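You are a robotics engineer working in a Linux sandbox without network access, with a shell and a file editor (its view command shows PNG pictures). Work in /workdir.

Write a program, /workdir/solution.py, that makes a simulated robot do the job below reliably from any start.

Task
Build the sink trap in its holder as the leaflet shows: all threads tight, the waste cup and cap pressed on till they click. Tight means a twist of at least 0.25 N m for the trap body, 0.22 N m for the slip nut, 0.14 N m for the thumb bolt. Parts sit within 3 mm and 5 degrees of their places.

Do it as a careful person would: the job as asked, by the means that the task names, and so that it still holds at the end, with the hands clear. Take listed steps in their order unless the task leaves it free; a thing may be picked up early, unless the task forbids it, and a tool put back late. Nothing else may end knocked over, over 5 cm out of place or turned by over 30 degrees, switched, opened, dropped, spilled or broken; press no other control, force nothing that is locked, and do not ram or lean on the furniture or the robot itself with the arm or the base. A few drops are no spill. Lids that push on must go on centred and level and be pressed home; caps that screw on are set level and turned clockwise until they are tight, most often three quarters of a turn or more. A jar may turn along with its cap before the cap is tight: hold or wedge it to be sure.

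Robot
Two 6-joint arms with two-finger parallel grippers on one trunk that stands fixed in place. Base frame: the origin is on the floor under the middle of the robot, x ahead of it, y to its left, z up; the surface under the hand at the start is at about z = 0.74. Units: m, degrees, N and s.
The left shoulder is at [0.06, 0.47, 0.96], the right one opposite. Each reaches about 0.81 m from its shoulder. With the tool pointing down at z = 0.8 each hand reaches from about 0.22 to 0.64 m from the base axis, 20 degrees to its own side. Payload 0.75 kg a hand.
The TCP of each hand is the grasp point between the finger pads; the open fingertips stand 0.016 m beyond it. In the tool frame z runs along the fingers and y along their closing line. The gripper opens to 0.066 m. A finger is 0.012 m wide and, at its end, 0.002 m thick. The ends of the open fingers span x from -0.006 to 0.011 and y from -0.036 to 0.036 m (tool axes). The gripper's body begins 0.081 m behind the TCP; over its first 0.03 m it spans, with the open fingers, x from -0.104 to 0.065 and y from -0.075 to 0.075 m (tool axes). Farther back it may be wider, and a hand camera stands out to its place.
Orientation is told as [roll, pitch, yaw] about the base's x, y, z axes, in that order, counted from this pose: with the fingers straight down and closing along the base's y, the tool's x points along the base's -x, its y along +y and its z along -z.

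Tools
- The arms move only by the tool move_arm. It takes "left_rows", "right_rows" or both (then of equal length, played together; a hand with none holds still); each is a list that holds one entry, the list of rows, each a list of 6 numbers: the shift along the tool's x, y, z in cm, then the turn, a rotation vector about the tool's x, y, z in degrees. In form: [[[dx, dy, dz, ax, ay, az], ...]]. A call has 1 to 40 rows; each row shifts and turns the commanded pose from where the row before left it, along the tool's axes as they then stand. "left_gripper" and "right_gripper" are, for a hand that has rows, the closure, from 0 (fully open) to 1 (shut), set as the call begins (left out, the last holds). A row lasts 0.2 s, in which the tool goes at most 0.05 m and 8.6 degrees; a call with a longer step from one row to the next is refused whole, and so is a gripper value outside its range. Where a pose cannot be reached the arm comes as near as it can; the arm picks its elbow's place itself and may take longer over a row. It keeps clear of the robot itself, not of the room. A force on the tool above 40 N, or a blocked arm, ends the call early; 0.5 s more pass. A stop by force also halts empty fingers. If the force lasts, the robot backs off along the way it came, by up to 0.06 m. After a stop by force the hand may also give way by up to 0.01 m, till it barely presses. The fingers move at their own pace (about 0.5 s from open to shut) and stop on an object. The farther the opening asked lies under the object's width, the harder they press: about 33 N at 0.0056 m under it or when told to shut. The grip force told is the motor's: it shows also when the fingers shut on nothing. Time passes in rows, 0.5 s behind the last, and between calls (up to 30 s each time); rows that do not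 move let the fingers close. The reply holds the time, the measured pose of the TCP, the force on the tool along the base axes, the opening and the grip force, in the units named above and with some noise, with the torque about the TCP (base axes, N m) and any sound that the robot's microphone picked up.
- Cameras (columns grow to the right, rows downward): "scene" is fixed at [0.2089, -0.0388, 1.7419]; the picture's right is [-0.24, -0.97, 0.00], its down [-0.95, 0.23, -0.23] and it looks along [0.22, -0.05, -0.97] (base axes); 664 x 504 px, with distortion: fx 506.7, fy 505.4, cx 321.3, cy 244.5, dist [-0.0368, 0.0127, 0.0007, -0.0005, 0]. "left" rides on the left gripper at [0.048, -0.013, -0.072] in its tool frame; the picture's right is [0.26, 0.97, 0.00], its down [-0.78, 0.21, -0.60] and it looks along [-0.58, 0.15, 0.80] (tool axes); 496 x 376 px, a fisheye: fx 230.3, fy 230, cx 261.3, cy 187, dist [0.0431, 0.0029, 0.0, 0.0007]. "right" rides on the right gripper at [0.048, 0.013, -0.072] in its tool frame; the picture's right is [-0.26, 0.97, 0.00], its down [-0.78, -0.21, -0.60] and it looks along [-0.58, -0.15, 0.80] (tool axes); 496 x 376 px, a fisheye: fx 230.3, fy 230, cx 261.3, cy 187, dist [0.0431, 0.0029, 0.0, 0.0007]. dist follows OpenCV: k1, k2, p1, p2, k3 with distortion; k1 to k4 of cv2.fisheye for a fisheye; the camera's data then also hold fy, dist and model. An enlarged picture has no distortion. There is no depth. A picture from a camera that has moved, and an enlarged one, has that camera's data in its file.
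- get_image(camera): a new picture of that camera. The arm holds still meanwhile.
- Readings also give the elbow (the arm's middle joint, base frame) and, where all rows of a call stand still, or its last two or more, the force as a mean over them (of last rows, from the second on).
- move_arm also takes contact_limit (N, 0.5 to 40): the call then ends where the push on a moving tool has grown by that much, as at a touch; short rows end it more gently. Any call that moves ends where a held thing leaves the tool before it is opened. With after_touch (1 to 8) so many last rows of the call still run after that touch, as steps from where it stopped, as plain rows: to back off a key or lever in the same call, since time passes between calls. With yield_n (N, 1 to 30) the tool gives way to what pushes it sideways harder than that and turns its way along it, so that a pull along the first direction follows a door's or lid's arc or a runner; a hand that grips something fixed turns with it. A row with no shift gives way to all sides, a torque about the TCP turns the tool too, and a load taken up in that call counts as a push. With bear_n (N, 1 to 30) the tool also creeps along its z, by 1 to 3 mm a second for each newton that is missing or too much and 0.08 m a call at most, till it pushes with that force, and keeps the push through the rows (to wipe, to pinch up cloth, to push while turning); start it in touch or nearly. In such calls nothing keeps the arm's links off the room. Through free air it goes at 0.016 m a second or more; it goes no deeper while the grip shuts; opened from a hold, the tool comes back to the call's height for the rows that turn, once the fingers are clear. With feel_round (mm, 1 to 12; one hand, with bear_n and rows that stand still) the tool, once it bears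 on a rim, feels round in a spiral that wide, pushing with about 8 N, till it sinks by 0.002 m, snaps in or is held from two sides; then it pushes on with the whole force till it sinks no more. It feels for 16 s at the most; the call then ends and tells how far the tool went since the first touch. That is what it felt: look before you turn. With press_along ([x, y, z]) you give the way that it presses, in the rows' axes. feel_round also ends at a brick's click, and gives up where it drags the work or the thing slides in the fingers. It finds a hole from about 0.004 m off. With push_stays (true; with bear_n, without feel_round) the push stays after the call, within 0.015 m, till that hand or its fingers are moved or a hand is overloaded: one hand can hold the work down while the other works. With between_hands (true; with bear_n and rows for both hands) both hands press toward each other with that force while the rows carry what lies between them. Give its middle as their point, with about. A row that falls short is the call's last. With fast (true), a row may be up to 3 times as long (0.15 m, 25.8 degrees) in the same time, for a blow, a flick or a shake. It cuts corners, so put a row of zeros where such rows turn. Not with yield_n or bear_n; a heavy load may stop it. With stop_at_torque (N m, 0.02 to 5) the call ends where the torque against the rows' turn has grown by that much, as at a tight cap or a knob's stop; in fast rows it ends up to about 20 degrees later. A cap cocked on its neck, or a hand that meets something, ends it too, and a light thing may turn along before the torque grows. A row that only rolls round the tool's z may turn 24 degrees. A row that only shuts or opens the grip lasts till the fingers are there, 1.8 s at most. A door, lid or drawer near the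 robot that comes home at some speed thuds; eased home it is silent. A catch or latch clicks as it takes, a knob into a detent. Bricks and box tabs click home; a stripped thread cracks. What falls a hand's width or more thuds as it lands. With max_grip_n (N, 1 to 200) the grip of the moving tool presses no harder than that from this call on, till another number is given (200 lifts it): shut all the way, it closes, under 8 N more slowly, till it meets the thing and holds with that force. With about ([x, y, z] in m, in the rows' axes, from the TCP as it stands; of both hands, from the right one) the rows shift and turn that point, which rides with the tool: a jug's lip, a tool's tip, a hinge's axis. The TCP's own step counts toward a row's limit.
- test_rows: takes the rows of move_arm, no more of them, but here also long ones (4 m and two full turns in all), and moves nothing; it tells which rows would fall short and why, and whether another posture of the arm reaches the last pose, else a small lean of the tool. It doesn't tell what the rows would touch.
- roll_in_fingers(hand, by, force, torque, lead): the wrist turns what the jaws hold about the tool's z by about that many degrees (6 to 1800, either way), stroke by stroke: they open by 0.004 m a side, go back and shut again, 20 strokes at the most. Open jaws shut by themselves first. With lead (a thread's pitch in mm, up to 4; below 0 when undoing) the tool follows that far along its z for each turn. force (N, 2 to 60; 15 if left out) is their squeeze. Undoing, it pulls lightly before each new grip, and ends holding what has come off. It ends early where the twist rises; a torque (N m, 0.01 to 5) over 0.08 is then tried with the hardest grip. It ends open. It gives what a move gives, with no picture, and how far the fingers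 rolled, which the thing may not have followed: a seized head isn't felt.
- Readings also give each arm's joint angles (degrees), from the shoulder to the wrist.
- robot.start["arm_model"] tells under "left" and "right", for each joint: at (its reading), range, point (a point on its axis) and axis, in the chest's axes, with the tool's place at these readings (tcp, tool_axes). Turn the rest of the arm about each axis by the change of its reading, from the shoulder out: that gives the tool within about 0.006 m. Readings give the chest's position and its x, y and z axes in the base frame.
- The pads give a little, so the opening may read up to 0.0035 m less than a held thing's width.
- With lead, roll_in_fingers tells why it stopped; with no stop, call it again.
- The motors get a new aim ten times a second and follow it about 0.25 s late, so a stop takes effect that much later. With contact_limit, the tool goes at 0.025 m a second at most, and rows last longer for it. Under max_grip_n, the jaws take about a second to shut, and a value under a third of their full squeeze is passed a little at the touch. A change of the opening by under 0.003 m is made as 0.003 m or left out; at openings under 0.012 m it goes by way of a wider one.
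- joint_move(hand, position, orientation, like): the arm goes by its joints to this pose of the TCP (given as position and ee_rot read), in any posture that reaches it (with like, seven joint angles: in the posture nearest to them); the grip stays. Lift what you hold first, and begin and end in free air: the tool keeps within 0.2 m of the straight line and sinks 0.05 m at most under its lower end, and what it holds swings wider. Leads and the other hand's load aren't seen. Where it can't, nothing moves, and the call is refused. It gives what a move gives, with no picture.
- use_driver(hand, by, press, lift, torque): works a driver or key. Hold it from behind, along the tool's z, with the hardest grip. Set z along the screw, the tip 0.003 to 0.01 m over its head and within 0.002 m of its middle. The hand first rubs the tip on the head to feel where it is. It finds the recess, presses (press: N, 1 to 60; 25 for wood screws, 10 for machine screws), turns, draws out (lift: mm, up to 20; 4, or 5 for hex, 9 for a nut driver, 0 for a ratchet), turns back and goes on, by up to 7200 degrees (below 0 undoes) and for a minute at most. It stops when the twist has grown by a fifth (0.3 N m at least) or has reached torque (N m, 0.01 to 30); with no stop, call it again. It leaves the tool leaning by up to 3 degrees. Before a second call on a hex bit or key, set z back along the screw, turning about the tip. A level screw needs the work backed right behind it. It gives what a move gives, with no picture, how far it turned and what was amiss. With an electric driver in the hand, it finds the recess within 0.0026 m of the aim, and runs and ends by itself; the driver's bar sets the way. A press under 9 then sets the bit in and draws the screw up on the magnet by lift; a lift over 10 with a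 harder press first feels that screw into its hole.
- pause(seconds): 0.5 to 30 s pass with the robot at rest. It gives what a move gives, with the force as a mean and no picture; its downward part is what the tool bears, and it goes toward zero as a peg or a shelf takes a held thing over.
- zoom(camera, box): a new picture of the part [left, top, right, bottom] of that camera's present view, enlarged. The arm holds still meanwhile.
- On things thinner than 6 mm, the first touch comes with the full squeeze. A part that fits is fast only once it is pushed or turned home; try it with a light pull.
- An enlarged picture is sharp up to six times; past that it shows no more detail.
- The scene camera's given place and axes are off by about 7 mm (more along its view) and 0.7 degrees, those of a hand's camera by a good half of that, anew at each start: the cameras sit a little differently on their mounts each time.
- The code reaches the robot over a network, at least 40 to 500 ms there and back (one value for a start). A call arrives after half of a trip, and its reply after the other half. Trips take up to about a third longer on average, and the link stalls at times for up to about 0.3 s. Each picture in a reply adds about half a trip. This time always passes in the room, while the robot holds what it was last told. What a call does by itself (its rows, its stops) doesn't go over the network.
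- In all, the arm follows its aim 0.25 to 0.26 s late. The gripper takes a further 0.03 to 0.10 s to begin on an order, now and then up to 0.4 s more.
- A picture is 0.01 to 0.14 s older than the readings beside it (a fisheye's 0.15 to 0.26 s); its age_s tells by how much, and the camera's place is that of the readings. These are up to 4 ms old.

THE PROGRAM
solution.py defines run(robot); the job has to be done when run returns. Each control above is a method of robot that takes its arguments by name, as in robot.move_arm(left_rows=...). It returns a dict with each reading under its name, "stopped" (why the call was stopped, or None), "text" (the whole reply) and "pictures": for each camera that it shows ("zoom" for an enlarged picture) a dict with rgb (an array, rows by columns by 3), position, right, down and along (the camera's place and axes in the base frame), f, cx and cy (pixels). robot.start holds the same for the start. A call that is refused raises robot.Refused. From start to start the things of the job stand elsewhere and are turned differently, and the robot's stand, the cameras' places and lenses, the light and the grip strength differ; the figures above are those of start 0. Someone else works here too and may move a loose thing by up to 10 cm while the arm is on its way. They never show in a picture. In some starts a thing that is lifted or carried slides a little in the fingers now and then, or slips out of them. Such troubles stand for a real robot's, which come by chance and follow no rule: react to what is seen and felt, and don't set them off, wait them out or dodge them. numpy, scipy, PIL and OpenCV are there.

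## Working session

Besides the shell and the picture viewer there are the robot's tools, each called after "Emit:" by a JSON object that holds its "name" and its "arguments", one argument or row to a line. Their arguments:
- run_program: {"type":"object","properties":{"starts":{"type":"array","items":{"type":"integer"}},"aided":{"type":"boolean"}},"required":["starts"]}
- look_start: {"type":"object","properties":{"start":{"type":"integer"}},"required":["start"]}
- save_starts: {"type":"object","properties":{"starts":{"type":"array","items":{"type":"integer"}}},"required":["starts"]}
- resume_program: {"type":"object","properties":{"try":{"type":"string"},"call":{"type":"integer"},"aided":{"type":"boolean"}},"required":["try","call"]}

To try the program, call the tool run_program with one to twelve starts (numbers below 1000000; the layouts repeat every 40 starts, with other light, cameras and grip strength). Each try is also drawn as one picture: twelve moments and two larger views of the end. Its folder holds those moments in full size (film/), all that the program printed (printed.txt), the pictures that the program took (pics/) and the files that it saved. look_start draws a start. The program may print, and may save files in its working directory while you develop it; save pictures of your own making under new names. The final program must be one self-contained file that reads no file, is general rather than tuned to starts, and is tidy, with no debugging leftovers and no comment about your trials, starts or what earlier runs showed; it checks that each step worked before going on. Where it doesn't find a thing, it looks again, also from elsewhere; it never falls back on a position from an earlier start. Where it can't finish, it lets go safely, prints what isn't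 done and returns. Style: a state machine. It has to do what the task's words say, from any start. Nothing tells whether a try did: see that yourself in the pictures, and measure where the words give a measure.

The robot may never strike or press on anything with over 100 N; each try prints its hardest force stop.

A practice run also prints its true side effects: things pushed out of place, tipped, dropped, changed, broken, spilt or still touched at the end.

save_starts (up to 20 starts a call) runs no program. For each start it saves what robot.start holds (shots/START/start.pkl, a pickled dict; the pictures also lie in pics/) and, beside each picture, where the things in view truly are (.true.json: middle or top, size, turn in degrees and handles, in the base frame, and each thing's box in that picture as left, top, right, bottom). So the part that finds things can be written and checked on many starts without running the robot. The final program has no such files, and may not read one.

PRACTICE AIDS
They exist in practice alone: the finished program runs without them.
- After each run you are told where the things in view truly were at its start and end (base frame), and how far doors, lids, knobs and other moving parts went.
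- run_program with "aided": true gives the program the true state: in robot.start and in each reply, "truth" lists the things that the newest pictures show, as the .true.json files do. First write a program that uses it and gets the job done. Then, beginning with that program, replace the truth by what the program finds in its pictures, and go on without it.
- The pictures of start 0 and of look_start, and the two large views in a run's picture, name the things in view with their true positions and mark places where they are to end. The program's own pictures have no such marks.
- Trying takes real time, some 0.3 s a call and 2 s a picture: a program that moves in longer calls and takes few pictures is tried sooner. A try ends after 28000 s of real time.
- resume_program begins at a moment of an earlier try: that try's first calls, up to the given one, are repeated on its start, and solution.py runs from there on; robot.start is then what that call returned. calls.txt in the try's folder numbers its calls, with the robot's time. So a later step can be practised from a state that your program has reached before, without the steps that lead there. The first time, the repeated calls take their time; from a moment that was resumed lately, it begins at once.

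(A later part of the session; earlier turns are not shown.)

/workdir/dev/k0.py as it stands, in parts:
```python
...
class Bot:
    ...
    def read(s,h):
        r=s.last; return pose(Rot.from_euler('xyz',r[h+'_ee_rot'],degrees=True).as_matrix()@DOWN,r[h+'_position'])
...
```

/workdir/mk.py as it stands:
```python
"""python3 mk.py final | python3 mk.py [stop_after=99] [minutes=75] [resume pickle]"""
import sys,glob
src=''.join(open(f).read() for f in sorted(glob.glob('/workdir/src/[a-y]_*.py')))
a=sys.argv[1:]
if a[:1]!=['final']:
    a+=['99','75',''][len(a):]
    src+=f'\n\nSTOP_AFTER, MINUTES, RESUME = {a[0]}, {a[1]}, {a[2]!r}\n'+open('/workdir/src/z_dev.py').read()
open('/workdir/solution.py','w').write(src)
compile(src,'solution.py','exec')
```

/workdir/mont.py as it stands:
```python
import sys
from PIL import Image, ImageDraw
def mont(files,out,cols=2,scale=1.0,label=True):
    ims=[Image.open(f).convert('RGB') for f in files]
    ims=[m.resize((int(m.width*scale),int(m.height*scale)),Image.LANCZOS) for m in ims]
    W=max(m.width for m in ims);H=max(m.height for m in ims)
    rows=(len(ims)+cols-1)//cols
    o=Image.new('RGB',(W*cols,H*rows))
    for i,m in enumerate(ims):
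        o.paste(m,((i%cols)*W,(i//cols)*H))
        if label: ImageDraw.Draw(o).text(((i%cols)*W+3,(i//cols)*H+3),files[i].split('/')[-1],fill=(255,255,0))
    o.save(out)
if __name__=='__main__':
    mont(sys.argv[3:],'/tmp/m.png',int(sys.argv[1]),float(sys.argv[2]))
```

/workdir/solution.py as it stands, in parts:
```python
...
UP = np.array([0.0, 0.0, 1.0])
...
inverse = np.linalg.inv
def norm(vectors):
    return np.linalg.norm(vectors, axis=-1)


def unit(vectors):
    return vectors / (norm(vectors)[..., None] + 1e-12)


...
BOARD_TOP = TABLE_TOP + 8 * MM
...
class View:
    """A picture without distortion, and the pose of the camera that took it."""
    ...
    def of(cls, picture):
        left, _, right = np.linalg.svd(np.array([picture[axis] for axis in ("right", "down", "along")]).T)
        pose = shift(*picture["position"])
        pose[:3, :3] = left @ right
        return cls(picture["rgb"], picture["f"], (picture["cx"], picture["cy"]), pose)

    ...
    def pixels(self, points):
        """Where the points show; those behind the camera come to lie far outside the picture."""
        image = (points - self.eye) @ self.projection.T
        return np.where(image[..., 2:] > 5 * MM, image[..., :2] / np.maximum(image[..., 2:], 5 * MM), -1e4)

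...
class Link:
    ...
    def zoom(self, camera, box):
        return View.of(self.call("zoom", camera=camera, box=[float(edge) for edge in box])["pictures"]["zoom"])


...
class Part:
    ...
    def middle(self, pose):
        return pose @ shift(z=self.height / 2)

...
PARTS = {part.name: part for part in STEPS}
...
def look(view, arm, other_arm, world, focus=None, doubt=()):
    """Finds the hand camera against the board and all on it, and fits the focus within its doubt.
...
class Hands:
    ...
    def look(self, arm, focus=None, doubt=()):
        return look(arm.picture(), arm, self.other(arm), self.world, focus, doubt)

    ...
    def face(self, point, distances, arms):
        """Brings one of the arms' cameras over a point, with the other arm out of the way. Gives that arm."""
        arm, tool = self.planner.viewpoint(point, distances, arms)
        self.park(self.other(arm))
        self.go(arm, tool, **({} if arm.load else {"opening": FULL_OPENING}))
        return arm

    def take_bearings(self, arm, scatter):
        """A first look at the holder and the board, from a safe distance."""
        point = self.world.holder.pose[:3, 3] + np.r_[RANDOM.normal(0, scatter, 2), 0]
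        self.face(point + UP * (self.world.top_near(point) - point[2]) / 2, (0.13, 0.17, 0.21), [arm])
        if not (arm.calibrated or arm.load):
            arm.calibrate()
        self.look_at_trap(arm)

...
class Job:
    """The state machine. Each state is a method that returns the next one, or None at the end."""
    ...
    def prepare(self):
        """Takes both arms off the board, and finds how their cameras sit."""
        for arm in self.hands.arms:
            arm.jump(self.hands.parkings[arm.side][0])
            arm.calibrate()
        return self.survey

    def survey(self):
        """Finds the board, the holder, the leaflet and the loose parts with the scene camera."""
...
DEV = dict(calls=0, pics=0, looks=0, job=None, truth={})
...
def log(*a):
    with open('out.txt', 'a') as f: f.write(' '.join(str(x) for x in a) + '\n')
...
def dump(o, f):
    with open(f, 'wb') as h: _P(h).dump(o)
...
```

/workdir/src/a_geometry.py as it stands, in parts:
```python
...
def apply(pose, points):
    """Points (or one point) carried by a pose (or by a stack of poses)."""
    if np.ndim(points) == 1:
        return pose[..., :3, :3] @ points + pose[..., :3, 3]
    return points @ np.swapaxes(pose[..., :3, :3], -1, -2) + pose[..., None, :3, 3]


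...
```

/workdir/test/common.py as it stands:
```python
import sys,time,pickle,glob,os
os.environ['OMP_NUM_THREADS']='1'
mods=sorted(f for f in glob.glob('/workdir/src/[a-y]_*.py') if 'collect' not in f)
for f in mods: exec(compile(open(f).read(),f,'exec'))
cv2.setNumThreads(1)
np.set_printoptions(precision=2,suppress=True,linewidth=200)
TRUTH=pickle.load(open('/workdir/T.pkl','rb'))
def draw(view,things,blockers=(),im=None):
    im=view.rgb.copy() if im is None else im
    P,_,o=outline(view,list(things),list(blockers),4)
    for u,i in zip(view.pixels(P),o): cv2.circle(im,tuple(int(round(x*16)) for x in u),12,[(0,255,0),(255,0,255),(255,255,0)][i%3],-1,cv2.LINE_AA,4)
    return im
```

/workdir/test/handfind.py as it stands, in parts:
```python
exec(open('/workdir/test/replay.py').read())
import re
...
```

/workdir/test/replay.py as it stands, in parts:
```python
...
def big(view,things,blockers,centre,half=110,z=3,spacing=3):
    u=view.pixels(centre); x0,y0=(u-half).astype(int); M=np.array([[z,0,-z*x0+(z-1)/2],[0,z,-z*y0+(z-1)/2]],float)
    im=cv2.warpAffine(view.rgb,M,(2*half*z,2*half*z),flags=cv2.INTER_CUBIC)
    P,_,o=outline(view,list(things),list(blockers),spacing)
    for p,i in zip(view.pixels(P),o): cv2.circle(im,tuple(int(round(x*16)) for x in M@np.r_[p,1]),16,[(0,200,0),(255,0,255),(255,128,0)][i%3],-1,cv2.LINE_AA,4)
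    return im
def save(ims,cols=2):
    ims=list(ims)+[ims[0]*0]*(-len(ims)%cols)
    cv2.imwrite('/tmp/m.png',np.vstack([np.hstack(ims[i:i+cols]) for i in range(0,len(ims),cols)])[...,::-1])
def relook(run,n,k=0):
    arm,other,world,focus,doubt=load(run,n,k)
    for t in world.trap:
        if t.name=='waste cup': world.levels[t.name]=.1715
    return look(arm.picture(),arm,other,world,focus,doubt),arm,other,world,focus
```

```bash
cd /workdir; for s in 14 19 0; do echo == $s; sed -n '/^plan \[dip tube/,/^plan \[red washer/p' runs/034_start$s/out.txt | grep -vE "travel|glide" | cut -c1-170 | head -50; done; grep -h "tube" runs/034_start14/*.txt | head -0; ls runs/034_start14 runs/034_start14/film | head -40
```

```text
== 14
plan [dip tube] call 218 t473.0 real 1283 cpu 109
  pick left 60 cost 2.6 at [ 358.8  170.7  755.6] tilt 90 
take [dip tube] call 218 t473.0 real 1284 cpu 110
  look38 l q0.85 st0.00 d0.4° [-0.2 -1.1 -0.8] focus0.85 [-0.3 -0.2  0.1] 3° err[-0.3 -0.4 -0.3] tilt 90/90 0.2s
  look39 l q0.84 st0.00 d0.1° [ 0.1  0.1 -0.1] focus0.84 [-0.1 -0.   0.1] 0° err[-0.4 -0.5  0.1] tilt 90/90 0.2s
    squeeze#226 w30.6 gf32.5
   STOP 227 move_arm ["left joints allow a turn about the tool's z of: [250.0, -90.0]", 'stopped in row 5 (left hand): the held thing left the tool; the commanded pose is
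## dip tube: the left arm was stopped: stopped in row 5 (left hand): the held thing left the tool; the commanded pose is now the measured one
recover [dip tube] call 228 t496.1 real 1321 cpu 110
survey [dip tube] call 230 t500.1 real 1326 cpu 110
    dip tube err[-0.7  0.  -0.1] tilt 90/90
    red washer err[ 0.   0.1  0.5] tilt 0/0
    slip nut err[ 0.   0.  -0.1] tilt 0/0
    waste cup err[-0.1 -0.1  0.9] tilt 1/0
    upper sealing ring err[-0.1 -0.   0.3] tilt 0/0
    waste strainer err[ 0.1  0.1  0.5] tilt 0/0
    thumb bolt err[ 0.1  0.1 -0.5] tilt 89/89
    waste cap err[ 0.9 -1.9  2.9] tilt 0/16
plan [dip tube] call 242 t505.8 real 1363 cpu 117
  pick right 52 cost 1.9 at [ 317.7  266.3  756.1] tilt 90 
take [dip tube] call 242 t505.8 real 1363 cpu 117
  look40 r q0.79 st0.00 d0.1° [-0.2  0.5 -0.8] focus0.72 [ 0.1  0.2 -0.3] 2° err[-0.7  0.2 -0.4] tilt 90/90 0.2s
  look41 r q0.76 st0.00 d0.1° [ 0.2  0.2 -0.8] focus0.71 [-0.2  0.3 -0. ] 0° err[-0.9  0.5 -0.2] tilt 90/90 0.2s
    squeeze#253 w30.6 gf31.5
   load42 q0.72 w30.6 [-0.1  2.  -0.5] [ 0.8 -0.  -0.7] err[-0.3  0.5 -1.1] tilt 92/90
insert [dip tube] call 255 t539.5 real 1414 cpu 118
  look43 r q0.83 st0.81 d0.2° [ 0.5 -1.   2.4] top err[-0.4 -0.5 -0.1] tilt 0/0 0.2s
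   load43 q0.87 w30.6 [ 0.3 -1.   0.3] [-1.6  0.4  1.5] err[ 0.8 -0.3  1.8] tilt 1/177
  look44 r q0.84 st0.82 d0.1° [-0.1 -0.3 -0.5] top err[-0.3 -0.6  0. ] tilt 0/0 0.2s
   load44 q0.86 w30.6 [-0.   0.2  0.3] [ 0.2  0.3 -0.3] err[-0.6 -0.6  0.9] tilt 0/178
  look45 r q0.83 st0.82 d0.1° [ 0.4 -0.2  0.1] top err[-0.3 -0.5 -0. ] tilt 0/0 0.1s
   load45 q0.86 w30.6 [ 0.4 -0.2  0.1] [-0.  -0.2  0. ] err[ 0.7 -0.2  1.4] tilt 0/177
  look46 r q0.83 st0.82 d0.1° [ 0.   0.1 -0.1] top err[-0.3 -0.7  0. ] tilt 0/0 0.1s
   load46 q0.87 w30.6 [ 0.2  0.1  0.2] [ 0.   0.   0.1] err[ 0.4 -0.4  1.1] tilt 0/177
inspect [dip tube] call 275 t573.6 real 1500 cpu 119
  look47 r q0.82 st0.78 d0.2° [ 0.1  0.  -0.2] focus0.85 [-1.1  0.5  0.6] 2° err[-1.1 -0.2  1.1] tilt 2/180 0.2s
  sits True [-1.2  0.6 91.6] level 91.0 tilt 2.0
tick_off [dip tube] call 276 t573.6 real 1502 cpu 120
## dip tube: done
plan [red washer] call 276 t573.6 real 1502 cpu 120
== 19
plan [dip tube] call 227 t575.7 real 1524 cpu 103
  pick left 60 cost 2.8 at [ 383.8  263.7  756.3] tilt 90 
take [dip tube] call 227 t575.7 real 1525 cpu 103
  look40 l q0.80 st0.00 d0.4° [ 0.2 -0.8 -1.8] focus0.76 [ 0.  -0.1  1.8] 1° err[ 0.6  0.3  1.1] tilt 91/90 0.1s
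  look41 l q0.75 st0.00 d0.2° [-0.   0.2  1.2] focus0.73 [ 0.1 -0.9  1.1] 2° err[ 1.  -0.6  0.6] tilt 93/90 0.1s
    squeeze#238 w30.8 gf32.2
   load42 q0.77 w30.8 [ 0.8 -3.3 -0.1] [-1.  -0.1  3.4] err[ 0.9 -0.3 -0.3] tilt 90/90
insert [dip tube] call 240 t608.1 real 1567 cpu 104
  look43 l q0.83 st0.72 d0.3° [-0.7 -0.5  1.5] top err[ 0.2 -0.1 -0.1] tilt 1/0 0.2s
   load43 q0.84 w30.8 [ 0.2 -0.2 -0.3] [ 0.2 -0.4 -0.1] err[-0.3  0.6  0.7] tilt 1/179
  look44 l q0.83 st0.77 d0.1° [-0.  -0.4 -0.3] top err[ 0.3 -0.3  0. ] tilt 0/0 0.1s
   load44 q0.84 w30.8 [ 0.1  0.   0.1] [ 0.   0.1 -0. ] err[-0.   0.7  1.1] tilt 1/179
  look45 l q0.82 st0.75 d0.1° [-0.5 -0.2  0.2] top err[ 0.4  0.3 -0.1] tilt 0/0 0.2s
   load45 q0.83 w30.8 [ 0.5  0.   0.4] [ 0.   0.1 -0. ] err[-0.2  0.5  1.1] tilt 0/180
inspect [dip tube] call 265 t660.5 real 1676 cpu 105
  look46 l q0.81 st0.77 d0.2° [ 1.  -0.3 -0.3] focus0.86 [-0.6  2.3  0.3] 3° err[ 0.6  0.2  0.7] tilt 3/180 0.3s
  sits True [-1.   2.2 91.1] level 91.0 tilt 3.2
tick_off [dip tube] call 266 t660.5 real 1678 cpu 106
## dip tube: done
plan [red washer] call 266 t660.5 real 1678 cpu 106
== 0
plan [dip tube] call 240 t508.3 real 1345 cpu 111
  pick right 36 cost 0.0 at [343.8 -85.9 748.1] tilt 0 
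take [dip tube] call 240 t508.3 real 1345 cpu 111
  look41 r q0.77 st0.68 d0.3° [-0.7  0.8  0.3] focus0.74 [-2.7 -0.6  0.2] 3° err[-0.6  0.4  0.7] tilt 3/0 0.3s
  look42 r q0.77 st0.70 d0.1° [ 0.1  0.2  0.3] focus0.69 [ 0.4  0.2  0.3] 1° err[-0.5  0.5  1. ] tilt 2/0 0.2s
    squeeze#247 w30.6 gf33.1
   load43 q0.66 w30.6 [-0.1  0.1 -0. ] [-2.5 -0.6  3. ] err[ 2.3  1.6 -0.5] tilt 2/1
insert [dip tube] call 249 t526.6 real 1382 cpu 112
  look44 r q0.77 st0.71 d0.1° [-0.3 -1.3 -0.6] top err[-0.   1.5  0.1] tilt 0/0 0.2s
   load44 q0.71 w30.6 [-0.9  0.1 -0.2] [-0.   0.4 -0.4] err[ 2.   0.7 -1.3] tilt 1/3
  look45 r q0.76 st0.71 d0.1° [ 0.4  0.2  0.1] top err[-0.2  1.3  0.1] tilt 0/0 0.1s
   load45 q0.69 w30.6 [-0.3  0.  -0.1] [ 0.1  0.1 -0.1] err[ 2.5 -0.  -1.2] tilt 0/3
  look46 r q0.77 st0.71 d0.1° [ 0.  -0.4 -0.2] top err[-0.2  1.3  0.2] tilt 0/0 0.1s
   load46 q0.72 w30.6 [ 0.3  0.2  0.5] [ 0.2  0.  -0.1] err[ 2.9 -0.1 -1.5] tilt 0/3
inspect [dip tube] call 267 t555.6 real 1459 cpu 114
  look47 r q0.77 st0.72 d0.2° [-0.3 -0.4  0.4] focus0.79 [-1.6  0.6 -1.2] 3° err[ 0.1  0.5 -0.5] tilt 3/0 0.2s
  sits True [-2.   0.7 90.1] level 91.0 tilt 3.0
tick_off [dip tube] call 268 t555.6 real 1461 cpu 114
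## dip tube: done
plan [red washer] call 268 t555.6 real 1461 cpu 114
runs/034_start14:
L
calls.txt
film
film.png
out.txt
pics
printed.txt
solution.py

runs/034_start14/film:
00_0s.png
01_72s.png
02_98s.png
03_157s.png
04_257s.png
05_322s.png
06_450s.png
07_562s.png
08_781s.png
09_1076s.png
10_1197s.png
11_1377s.png
```

```bash
cd /workdir; R=runs/034_start; python3 mont.py 3 1.0 ${R}14/L/038_0.png ${R}14/L/040_0.png ${R}19/L/040_0.png ${R}14/L/047_0.png ${R}0/L/047_0.png ${R}0/L/041_0.png
```

```text
(no output)
```

View /tmp/m.png

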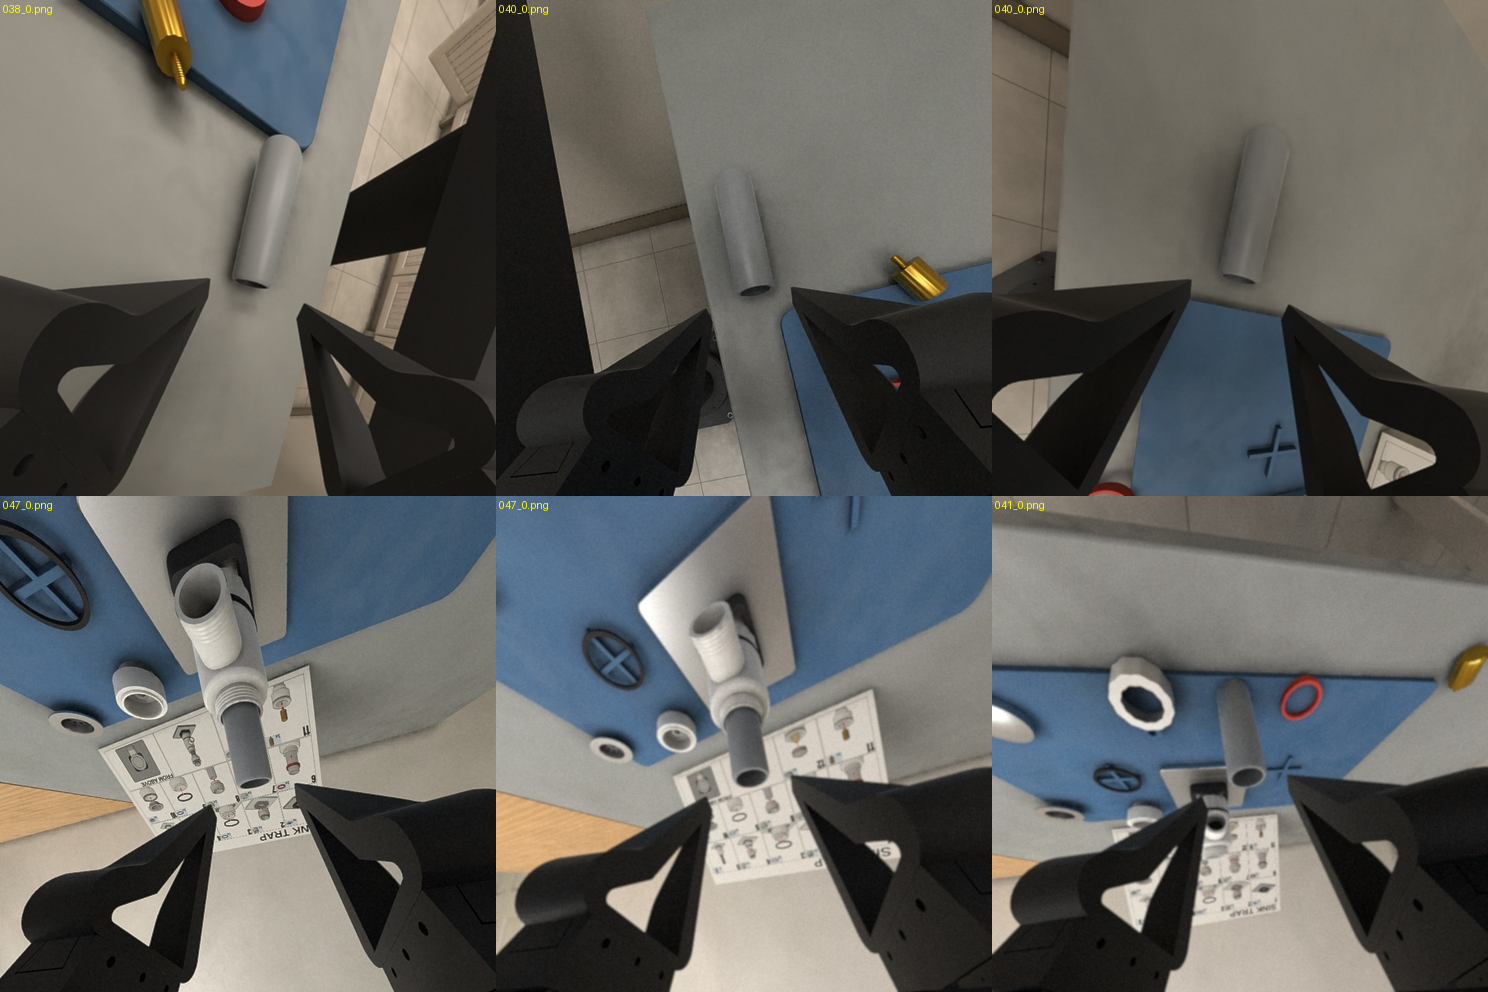

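```bash
cd /workdir; cat > /tmp/t.py <<'EOF'
exec(open('/workdir/test/replay.py').read())
ims=[]
for run,n,ends in (('034_start14',39,(0,1)),('034_start14',41,(0,1)),('034_start19',41,(0,1)),('034_start14',47,(1,)),('034_start0',47,(1,)),('034_start0',42,(0,1)),('034_start26',None,()),('034_start19',46,(1,))):
    if n is None: continue
    fit,arm,other,world,focus=relook(run,n)
    for e in ends:
        c=apply(focus.pose,np.array([0,0,.095*e]))
        im=big(fit.view,[focus],[],c,half=50,z=4,spacing=9); cv2.putText(im,f'{run[4:]} {n} end{e}',(5,20),0,.6,(255,255,0),2); ims.append(im)
save(ims,4)
EOF
python3 /tmp/t.py
```

```text
(no output)
```

View /tmp/m.png

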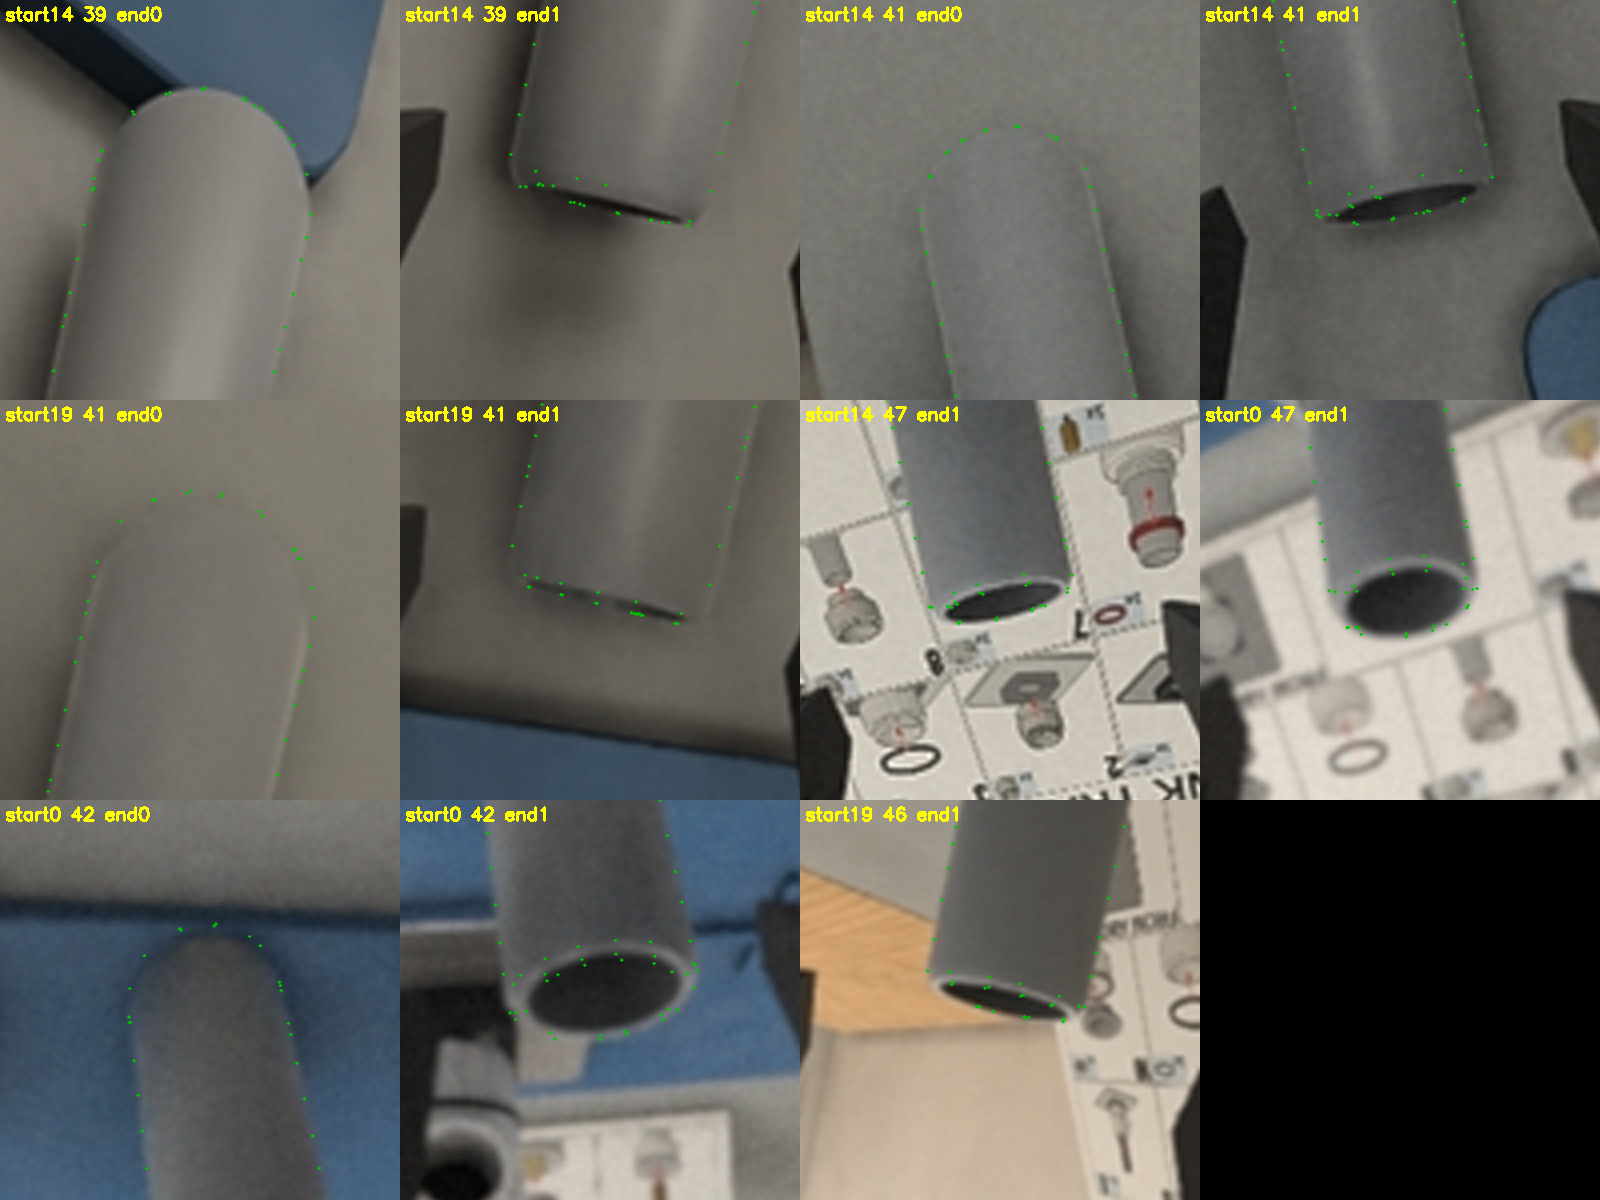

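```bash
cd /workdir; cat > dev/x_tube.py <<'EOF'

def run(robot):
    os.makedirs('L', exist_ok=True); DEV['t0'] = time.time()
    for t in robot.start.get('truth') or []:
        DEV['truth'].setdefault(t['name'], []).append(t)
        if t['name'] == 'trap holder': DEV['holder0'] = np.array([t['centre'][0], t['centre'][1], BOARD_TOP])
    job = DEV['job'] = Job(robot); job.todo = [PARTS['dip tube']]
    job.prepare(); job.survey(); w, H = job.world, job.hands
    plain = View.of(robot.start['pictures']['scene']); tube = w.loose['dip tube']
    def keep(v, name): cv2.imwrite(f'L/{name}.png', v.rgb[..., ::-1]); dump((v.focal, v.centre, v.pose, tube.pose), f'L/{name}.cam')
    u = plain.pixels(PARTS['dip tube'].middle(tube.pose)[:3, 3]); keep(job.link.zoom('scene', (*(u - (55, 42)), *(u + (55, 42)))), 'scene_tube')
    u = plain.pixels(apply(w.leaflet.pose, np.array([.15, 0, 0])))
    for k, dx in enumerate((-80, 0, 80)):
        with suppress(Setback): keep(job.link.zoom('scene', (*np.maximum(u + (dx - 55, -42), 0), *(u + (dx + 55, 42)))), f'scene_leaf{k}')
    for arm in H.arms: H.take_bearings(arm, 0)
    for e in (0, 1):
        for k, dist in enumerate(((0.02, 0.03), (0.05, 0.06))):
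            p = apply(tube.pose, np.array([0, 0, .095 * e]))
            try:
                arm = H.face(p + 0.02 * UP, dist, H.arms); H.look(arm, tube, (4, 2))
                p = apply(tube.pose, np.array([0, 0, .095 * e])); c = apply(inverse(arm.tool @ arm.mount), p)
                th = np.arctan2(norm(c[:2]), c[2]); u = np.array([261.3, 187]) + 230 * th * (1 + .043 * th ** 2) * unit(c[:2]); r = 230 * .03 / norm(c)
                v = job.link.zoom(arm.side, (*(u - r), *(u + r))); keep(v, f'end{e}_{k}'); log('end', e, k, arm.side, p, u, r, v.focal)
            except Setback as s: log(s)
EOF
python3 mk.py 99 30; cat dev/x_tube.py >> solution.py
```

```text
(no output)
```

Emit:
{"name": "run_program", "arguments": {
  "starts": [14,19],
  "aided": true
}}

```text
start 14: the program ran to its end; ended at 75 s after 42 calls; force stops 0; side effects: none; picture: runs/035_start14/film.png
truly, at the start (base frame, m): sediment cup middle [0.553, 0.01, 0.776], turned -90.0 degrees; sealing ring middle [0.458, 0.01, 0.757], turned -90.0 degrees; dip tube middle [0.357, 0.217, 0.756], turned 179.0 degrees; red washer middle [0.407, 0.09, 0.751], turned -84.0 degrees; sealing ring middle [0.458, -0.24, 0.757], turned -90.0 degrees; waste strainer middle [0.57, -0.366, 0.756], turned -33.0 degrees; trap body middle [0.562, 0.137, 0.776], turned 127.0 degrees; slip nut middle [0.361, -0.237, 0.758], turned 75.0 degrees; waste cup middle [0.553, -0.24, 0.768], turned -90.0 degrees; thumb bolt middle [0.435, 0.153, 0.758], turned 36.0 degrees; waste cap middle [0.366, -0.391, 0.752], turned -180.0 degrees; blue work board middle [0.468, -0.115, 0.751], turned -90.0 degrees; trap holder middle [0.503, -0.115, 0.762], turned -90.0 degrees
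truly, at the end (base frame, m): sediment cup middle [0.553, 0.01, 0.776], turned -90.0 degrees; sealing ring middle [0.458, 0.01, 0.757], turned -90.0 degrees; dip tube middle [0.357, 0.217, 0.756], turned 179.0 degrees; red washer middle [0.407, 0.09, 0.751], turned -84.0 degrees; sealing ring middle [0.458, -0.24, 0.757], turned -90.0 degrees; waste strainer middle [0.57, -0.366, 0.756], turned -33.0 degrees; trap body middle [0.562, 0.137, 0.776], turned 127.0 degrees; slip nut middle [0.361, -0.237, 0.758], turned 75.0 degrees; waste cup middle [0.553, -0.24, 0.768], turned -90.0 degrees; thumb bolt middle [0.435, 0.153, 0.758], turned 36.0 degrees; waste cap middle [0.366, -0.391, 0.752], turned -180.0 degrees; blue work board middle [0.468, -0.115, 0.751], turned -90.0 degrees; trap holder middle [0.503, -0.115, 0.762], turned -90.0 degrees

start 19: the program ran to its end; ended at 96 s after 37 calls; force stops 0; side effects: none; picture: runs/035_start19/film.png
truly, at the start (base frame, m): sediment cup middle [0.553, 0.01, 0.776], turned -90.0 degrees; sealing ring middle [0.458, 0.01, 0.757], turned -90.0 degrees; dip tube middle [0.386, 0.22, 0.756], turned -92.0 degrees; red washer middle [0.314, -0.026, 0.748], turned -54.0 degrees; sealing ring middle [0.458, -0.24, 0.757], turned -90.0 degrees; waste strainer middle [0.515, -0.333, 0.756], turned 119.0 degrees; trap body middle [0.525, 0.13, 0.776], turned -135.0 degrees; slip nut middle [0.379, -0.11, 0.758], turned -14.0 degrees; waste cup middle [0.553, -0.24, 0.768], turned -90.0 degrees; thumb bolt middle [0.313, -0.155, 0.75], turned -110.0 degrees; waste cap middle [0.378, -0.302, 0.755], turned 127.0 degrees; blue work board middle [0.468, -0.115, 0.751], turned -90.0 degrees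; trap holder middle [0.503, -0.115, 0.762], turned -90.0 degrees
truly, at the end (base frame, m): sediment cup middle [0.553, 0.01, 0.776], turned -90.0 degrees; sealing ring middle [0.458, 0.01, 0.757], turned -90.0 degrees; dip tube middle [0.386, 0.22, 0.756], turned -92.0 degrees; red washer middle [0.314, -0.026, 0.748], turned -54.0 degrees; sealing ring middle [0.458, -0.24, 0.757], turned -90.0 degrees; waste strainer middle [0.515, -0.333, 0.756], turned 119.0 degrees; trap body middle [0.525, 0.13, 0.776], turned -135.0 degrees; slip nut middle [0.379, -0.11, 0.758], turned -14.0 degrees; waste cup middle [0.553, -0.24, 0.768], turned -90.0 degrees; thumb bolt middle [0.313, -0.155, 0.75], turned -110.0 degrees; waste cap middle [0.378, -0.302, 0.755], turned 127.0 degrees; blue work board middle [0.468, -0.115, 0.751], turned -90.0 degrees; trap holder middle [0.503, -0.115, 0.762], turned -90.0 degrees
```

```bash
cd /workdir; ls; wc -l src/*; ls runs | tail -20; cat runs/035_start14/out.txt | head -50; ls runs/035_start14/L
```

```text
T.pkl
build.py
dev
last.sh
mk.py
mont.py
old
pics
runs
shots
solution.py
src
start0
tab.py
tab2.py
test
   191 src/a_geometry.py
   241 src/b_shapes.py
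   285 src/c_vision.py
   286 src/d_arm.py
   183 src/e_parts.py
   267 src/f_seeing.py
    80 src/g_looking.py
   256 src/h_planning.py
   303 src/i_hands.py
   244 src/j_job.py
   123 src/z_dev.py
  2459 total
033_start0
033_start14
033_start2
033_start26
033_start4
033_start7
034_start0
034_start14
034_start15
034_start19
034_start2
034_start26
034_start3
034_start31
034_start33
034_start4
034_start5
034_start9
035_start14
035_start19
prepare [dip tube] call 0 t0.0 real 0 cpu 0
survey [dip tube] call 4 t4.4 real 5 cpu 0
    travel#5 l 1 to[  9.  -9. 106.  -2.  73.  10.] off[ 0.1 -0.1 -0.  -0.3 -0.1  0.4]
    travel#6 r 1 to[ -9.  -9. 106.   2.  73. -10.] off[-0.2 -0.2  0.1 -0.   0.1  0. ]
    dip tube err[-0.6 -0.3 -0.1] tilt 90/90
    travel#23 l 1 to[-43.  45.  71. -43.  33.  62.] off[-0.1 -0.2  0.7 -0.1 -0.3  0. ]
  look1 l q0.86 st0.88 d9.4° [-5.7 -4.4 -8.3]  0.1s
    travel#25 l 1 to[  9.  -9. 106.  -2.  73.  10.] off[-0.1  0.1 -0.3  0.1 -0.   0. ]
    travel#26 r 1 to[ 53.  27.  95. -37.  44.  77.] off[-0.1  0.3  0.1  0.1 -0.2 -0.2]
  look2 r q0.85 st0.88 d8.3° [-5.8 20.   4.5]  0.1s
    travel#28 r 1 to[ -9.  -9. 106.   2.  73. -10.] off[ 0.1 -0.1  0.  -0.1 -0.1  0.2]
    travel#29 l 1 to[ -62.   28.  108.   37.   52. -125.] off[ 0.1  0.2 -0.2 -0.3  0.2  0. ]
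  look3 l q0.79 st0.00 d0.5° [-0.2  1.3  0.6] focus0.74 [ 0.8  1.2  0. ] 0° err[-0.3  0.9  0. ] tilt 90/90 0.2s
end 0 0 left [ 0.4  0.2  0.8] [ 267.7   94.9] 51.49198255365828 916.0
    travel#32 l 1 to[ -63.   21.  116.   42.   44. -117.] off[-0.2  0.3 -0.1  0.2 -0.3 -0.4]
  look4 l q0.80 st0.00 d0.3° [-0.   0.1 -0.2] focus0.80 [-0.  -0.6 -0.5] 1° err[-0.6  0.3  0.2] tilt 89/90 0.2s
end 0 1 left [ 0.4  0.2  0.8] [ 271.9   90.5] 45.011152398118085 1036.0
    travel#36 l 2 to[-15.  17. 131. -61.  35. 118.] off[ 0.   0.2 -0.2  0.1 -0.1 -0.1]
  look5 l q0.82 st0.85 d0.4° [ 3.3  1.1 -0.7] focus0.79 [-0.3 -0.1  1.1] 2° err[-0.1  0.2  0.3] tilt 90/90 0.2s
end 1 0 left [ 0.4  0.3  0.8] [ 264.7   99.6] 55.374115163646906 862.2
    travel#40 l 2 to[ -55.   10.  134.   51.   36. -121.] off[ 0.2 -0.3 -0.2 -0.1  0.1  0.6]
  look6 l q0.78 st0.00 d0.2° [ 0.2  0.3  0.1] focus0.77 [-0.  -0.3  0.3] 1° err[-0.3 -0.   0.1] tilt 91/90 0.1s
end 1 1 left [ 0.4  0.3  0.8] [ 273.    82.2] 44.73824970618331 1010.0
001.pkl
001_0.cam
001_0.png
002.pkl
002_0.cam
002_0.png
003.pkl
003_0.cam
003_0.png
004.pkl
004_0.cam
004_0.png
005.pkl
005_0.cam
005_0.png
006.pkl
006_0.cam
006_0.png
d1.jpg
d2.jpg
d3.jpg
d4.jpg
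d5.jpg
d6.jpg
end0_0.cam
end0_0.png
end0_1.cam
end0_1.png
end1_0.cam
end1_0.png
end1_1.cam
end1_1.png
scene18.pkl
scene_leaf0.cam
scene_leaf0.png
scene_leaf1.cam
scene_leaf1.png
scene_leaf2.cam
scene_leaf2.png
scene_tube.cam
scene_tube.png
```

```bash
cd /workdir; cat dev/x_tube.py; cat mk.py
```

```text
def run(robot):
    os.makedirs('L', exist_ok=True); DEV['t0'] = time.time()
    for t in robot.start.get('truth') or []:
        DEV['truth'].setdefault(t['name'], []).append(t)
        if t['name'] == 'trap holder': DEV['holder0'] = np.array([t['centre'][0], t['centre'][1], BOARD_TOP])
    job = DEV['job'] = Job(robot); job.todo = [PARTS['dip tube']]
    job.prepare(); job.survey(); w, H = job.world, job.hands
    plain = View.of(robot.start['pictures']['scene']); tube = w.loose['dip tube']
    def keep(v, name): cv2.imwrite(f'L/{name}.png', v.rgb[..., ::-1]); dump((v.focal, v.centre, v.pose, tube.pose), f'L/{name}.cam')
    u = plain.pixels(PARTS['dip tube'].middle(tube.pose)[:3, 3]); keep(job.link.zoom('scene', (*(u - (55, 42)), *(u + (55, 42)))), 'scene_tube')
    u = plain.pixels(apply(w.leaflet.pose, np.array([.15, 0, 0])))
    for k, dx in enumerate((-80, 0, 80)):
        with suppress(Setback): keep(job.link.zoom('scene', (*np.maximum(u + (dx - 55, -42), 0), *(u + (dx + 55, 42)))), f'scene_leaf{k}')
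    for arm in H.arms: H.take_bearings(arm, 0)
    for e in (0, 1):
        for k, dist in enumerate(((0.02, 0.03), (0.05, 0.06))):
            p = apply(tube.pose, np.array([0, 0, .095 * e]))
            try:
                arm = H.face(p + 0.02 * UP, dist, H.arms); H.look(arm, tube, (4, 2))
                p = apply(tube.pose, np.array([0, 0, .095 * e])); c = apply(inverse(arm.tool @ arm.mount), p)
                th = np.arctan2(norm(c[:2]), c[2]); u = np.array([261.3, 187]) + 230 * th * (1 + .043 * th ** 2) * unit(c[:2]); r = 230 * .03 / norm(c)
                v = job.link.zoom(arm.side, (*(u - r), *(u + r))); keep(v, f'end{e}_{k}'); log('end', e, k, arm.side, p, u, r, v.focal)
            except Setback as s: log(s)
"""python3 mk.py final | python3 mk.py [stop_after=99] [minutes=75] [resume pickle]"""
import sys,glob
src=''.join(open(f).read() for f in sorted(glob.glob('/workdir/src/[a-y]_*.py')))
a=sys.argv[1:]
if a[:1]!=['final']:
    a+=['99','75',''][len(a):]
    src+=f'\n\nSTOP_AFTER, MINUTES, RESUME = {a[0]}, {a[1]}, {a[2]!r}\n'+open('/workdir/src/z_dev.py').read()
open('/workdir/solution.py','w').write(src)
compile(src,'solution.py','exec')
```

```bash
cd /workdir; python3 mk.py final; python3 mont.py 4 0.8 runs/035_start14/L/end*.png runs/035_start19/L/end*.png; cp /tmp/m.png /tmp/m1.png; python3 mont.py 4 0.7 runs/035_start14/L/scene_*.png runs/035_start19/L/scene_*.png
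```

```text
(no output)
```

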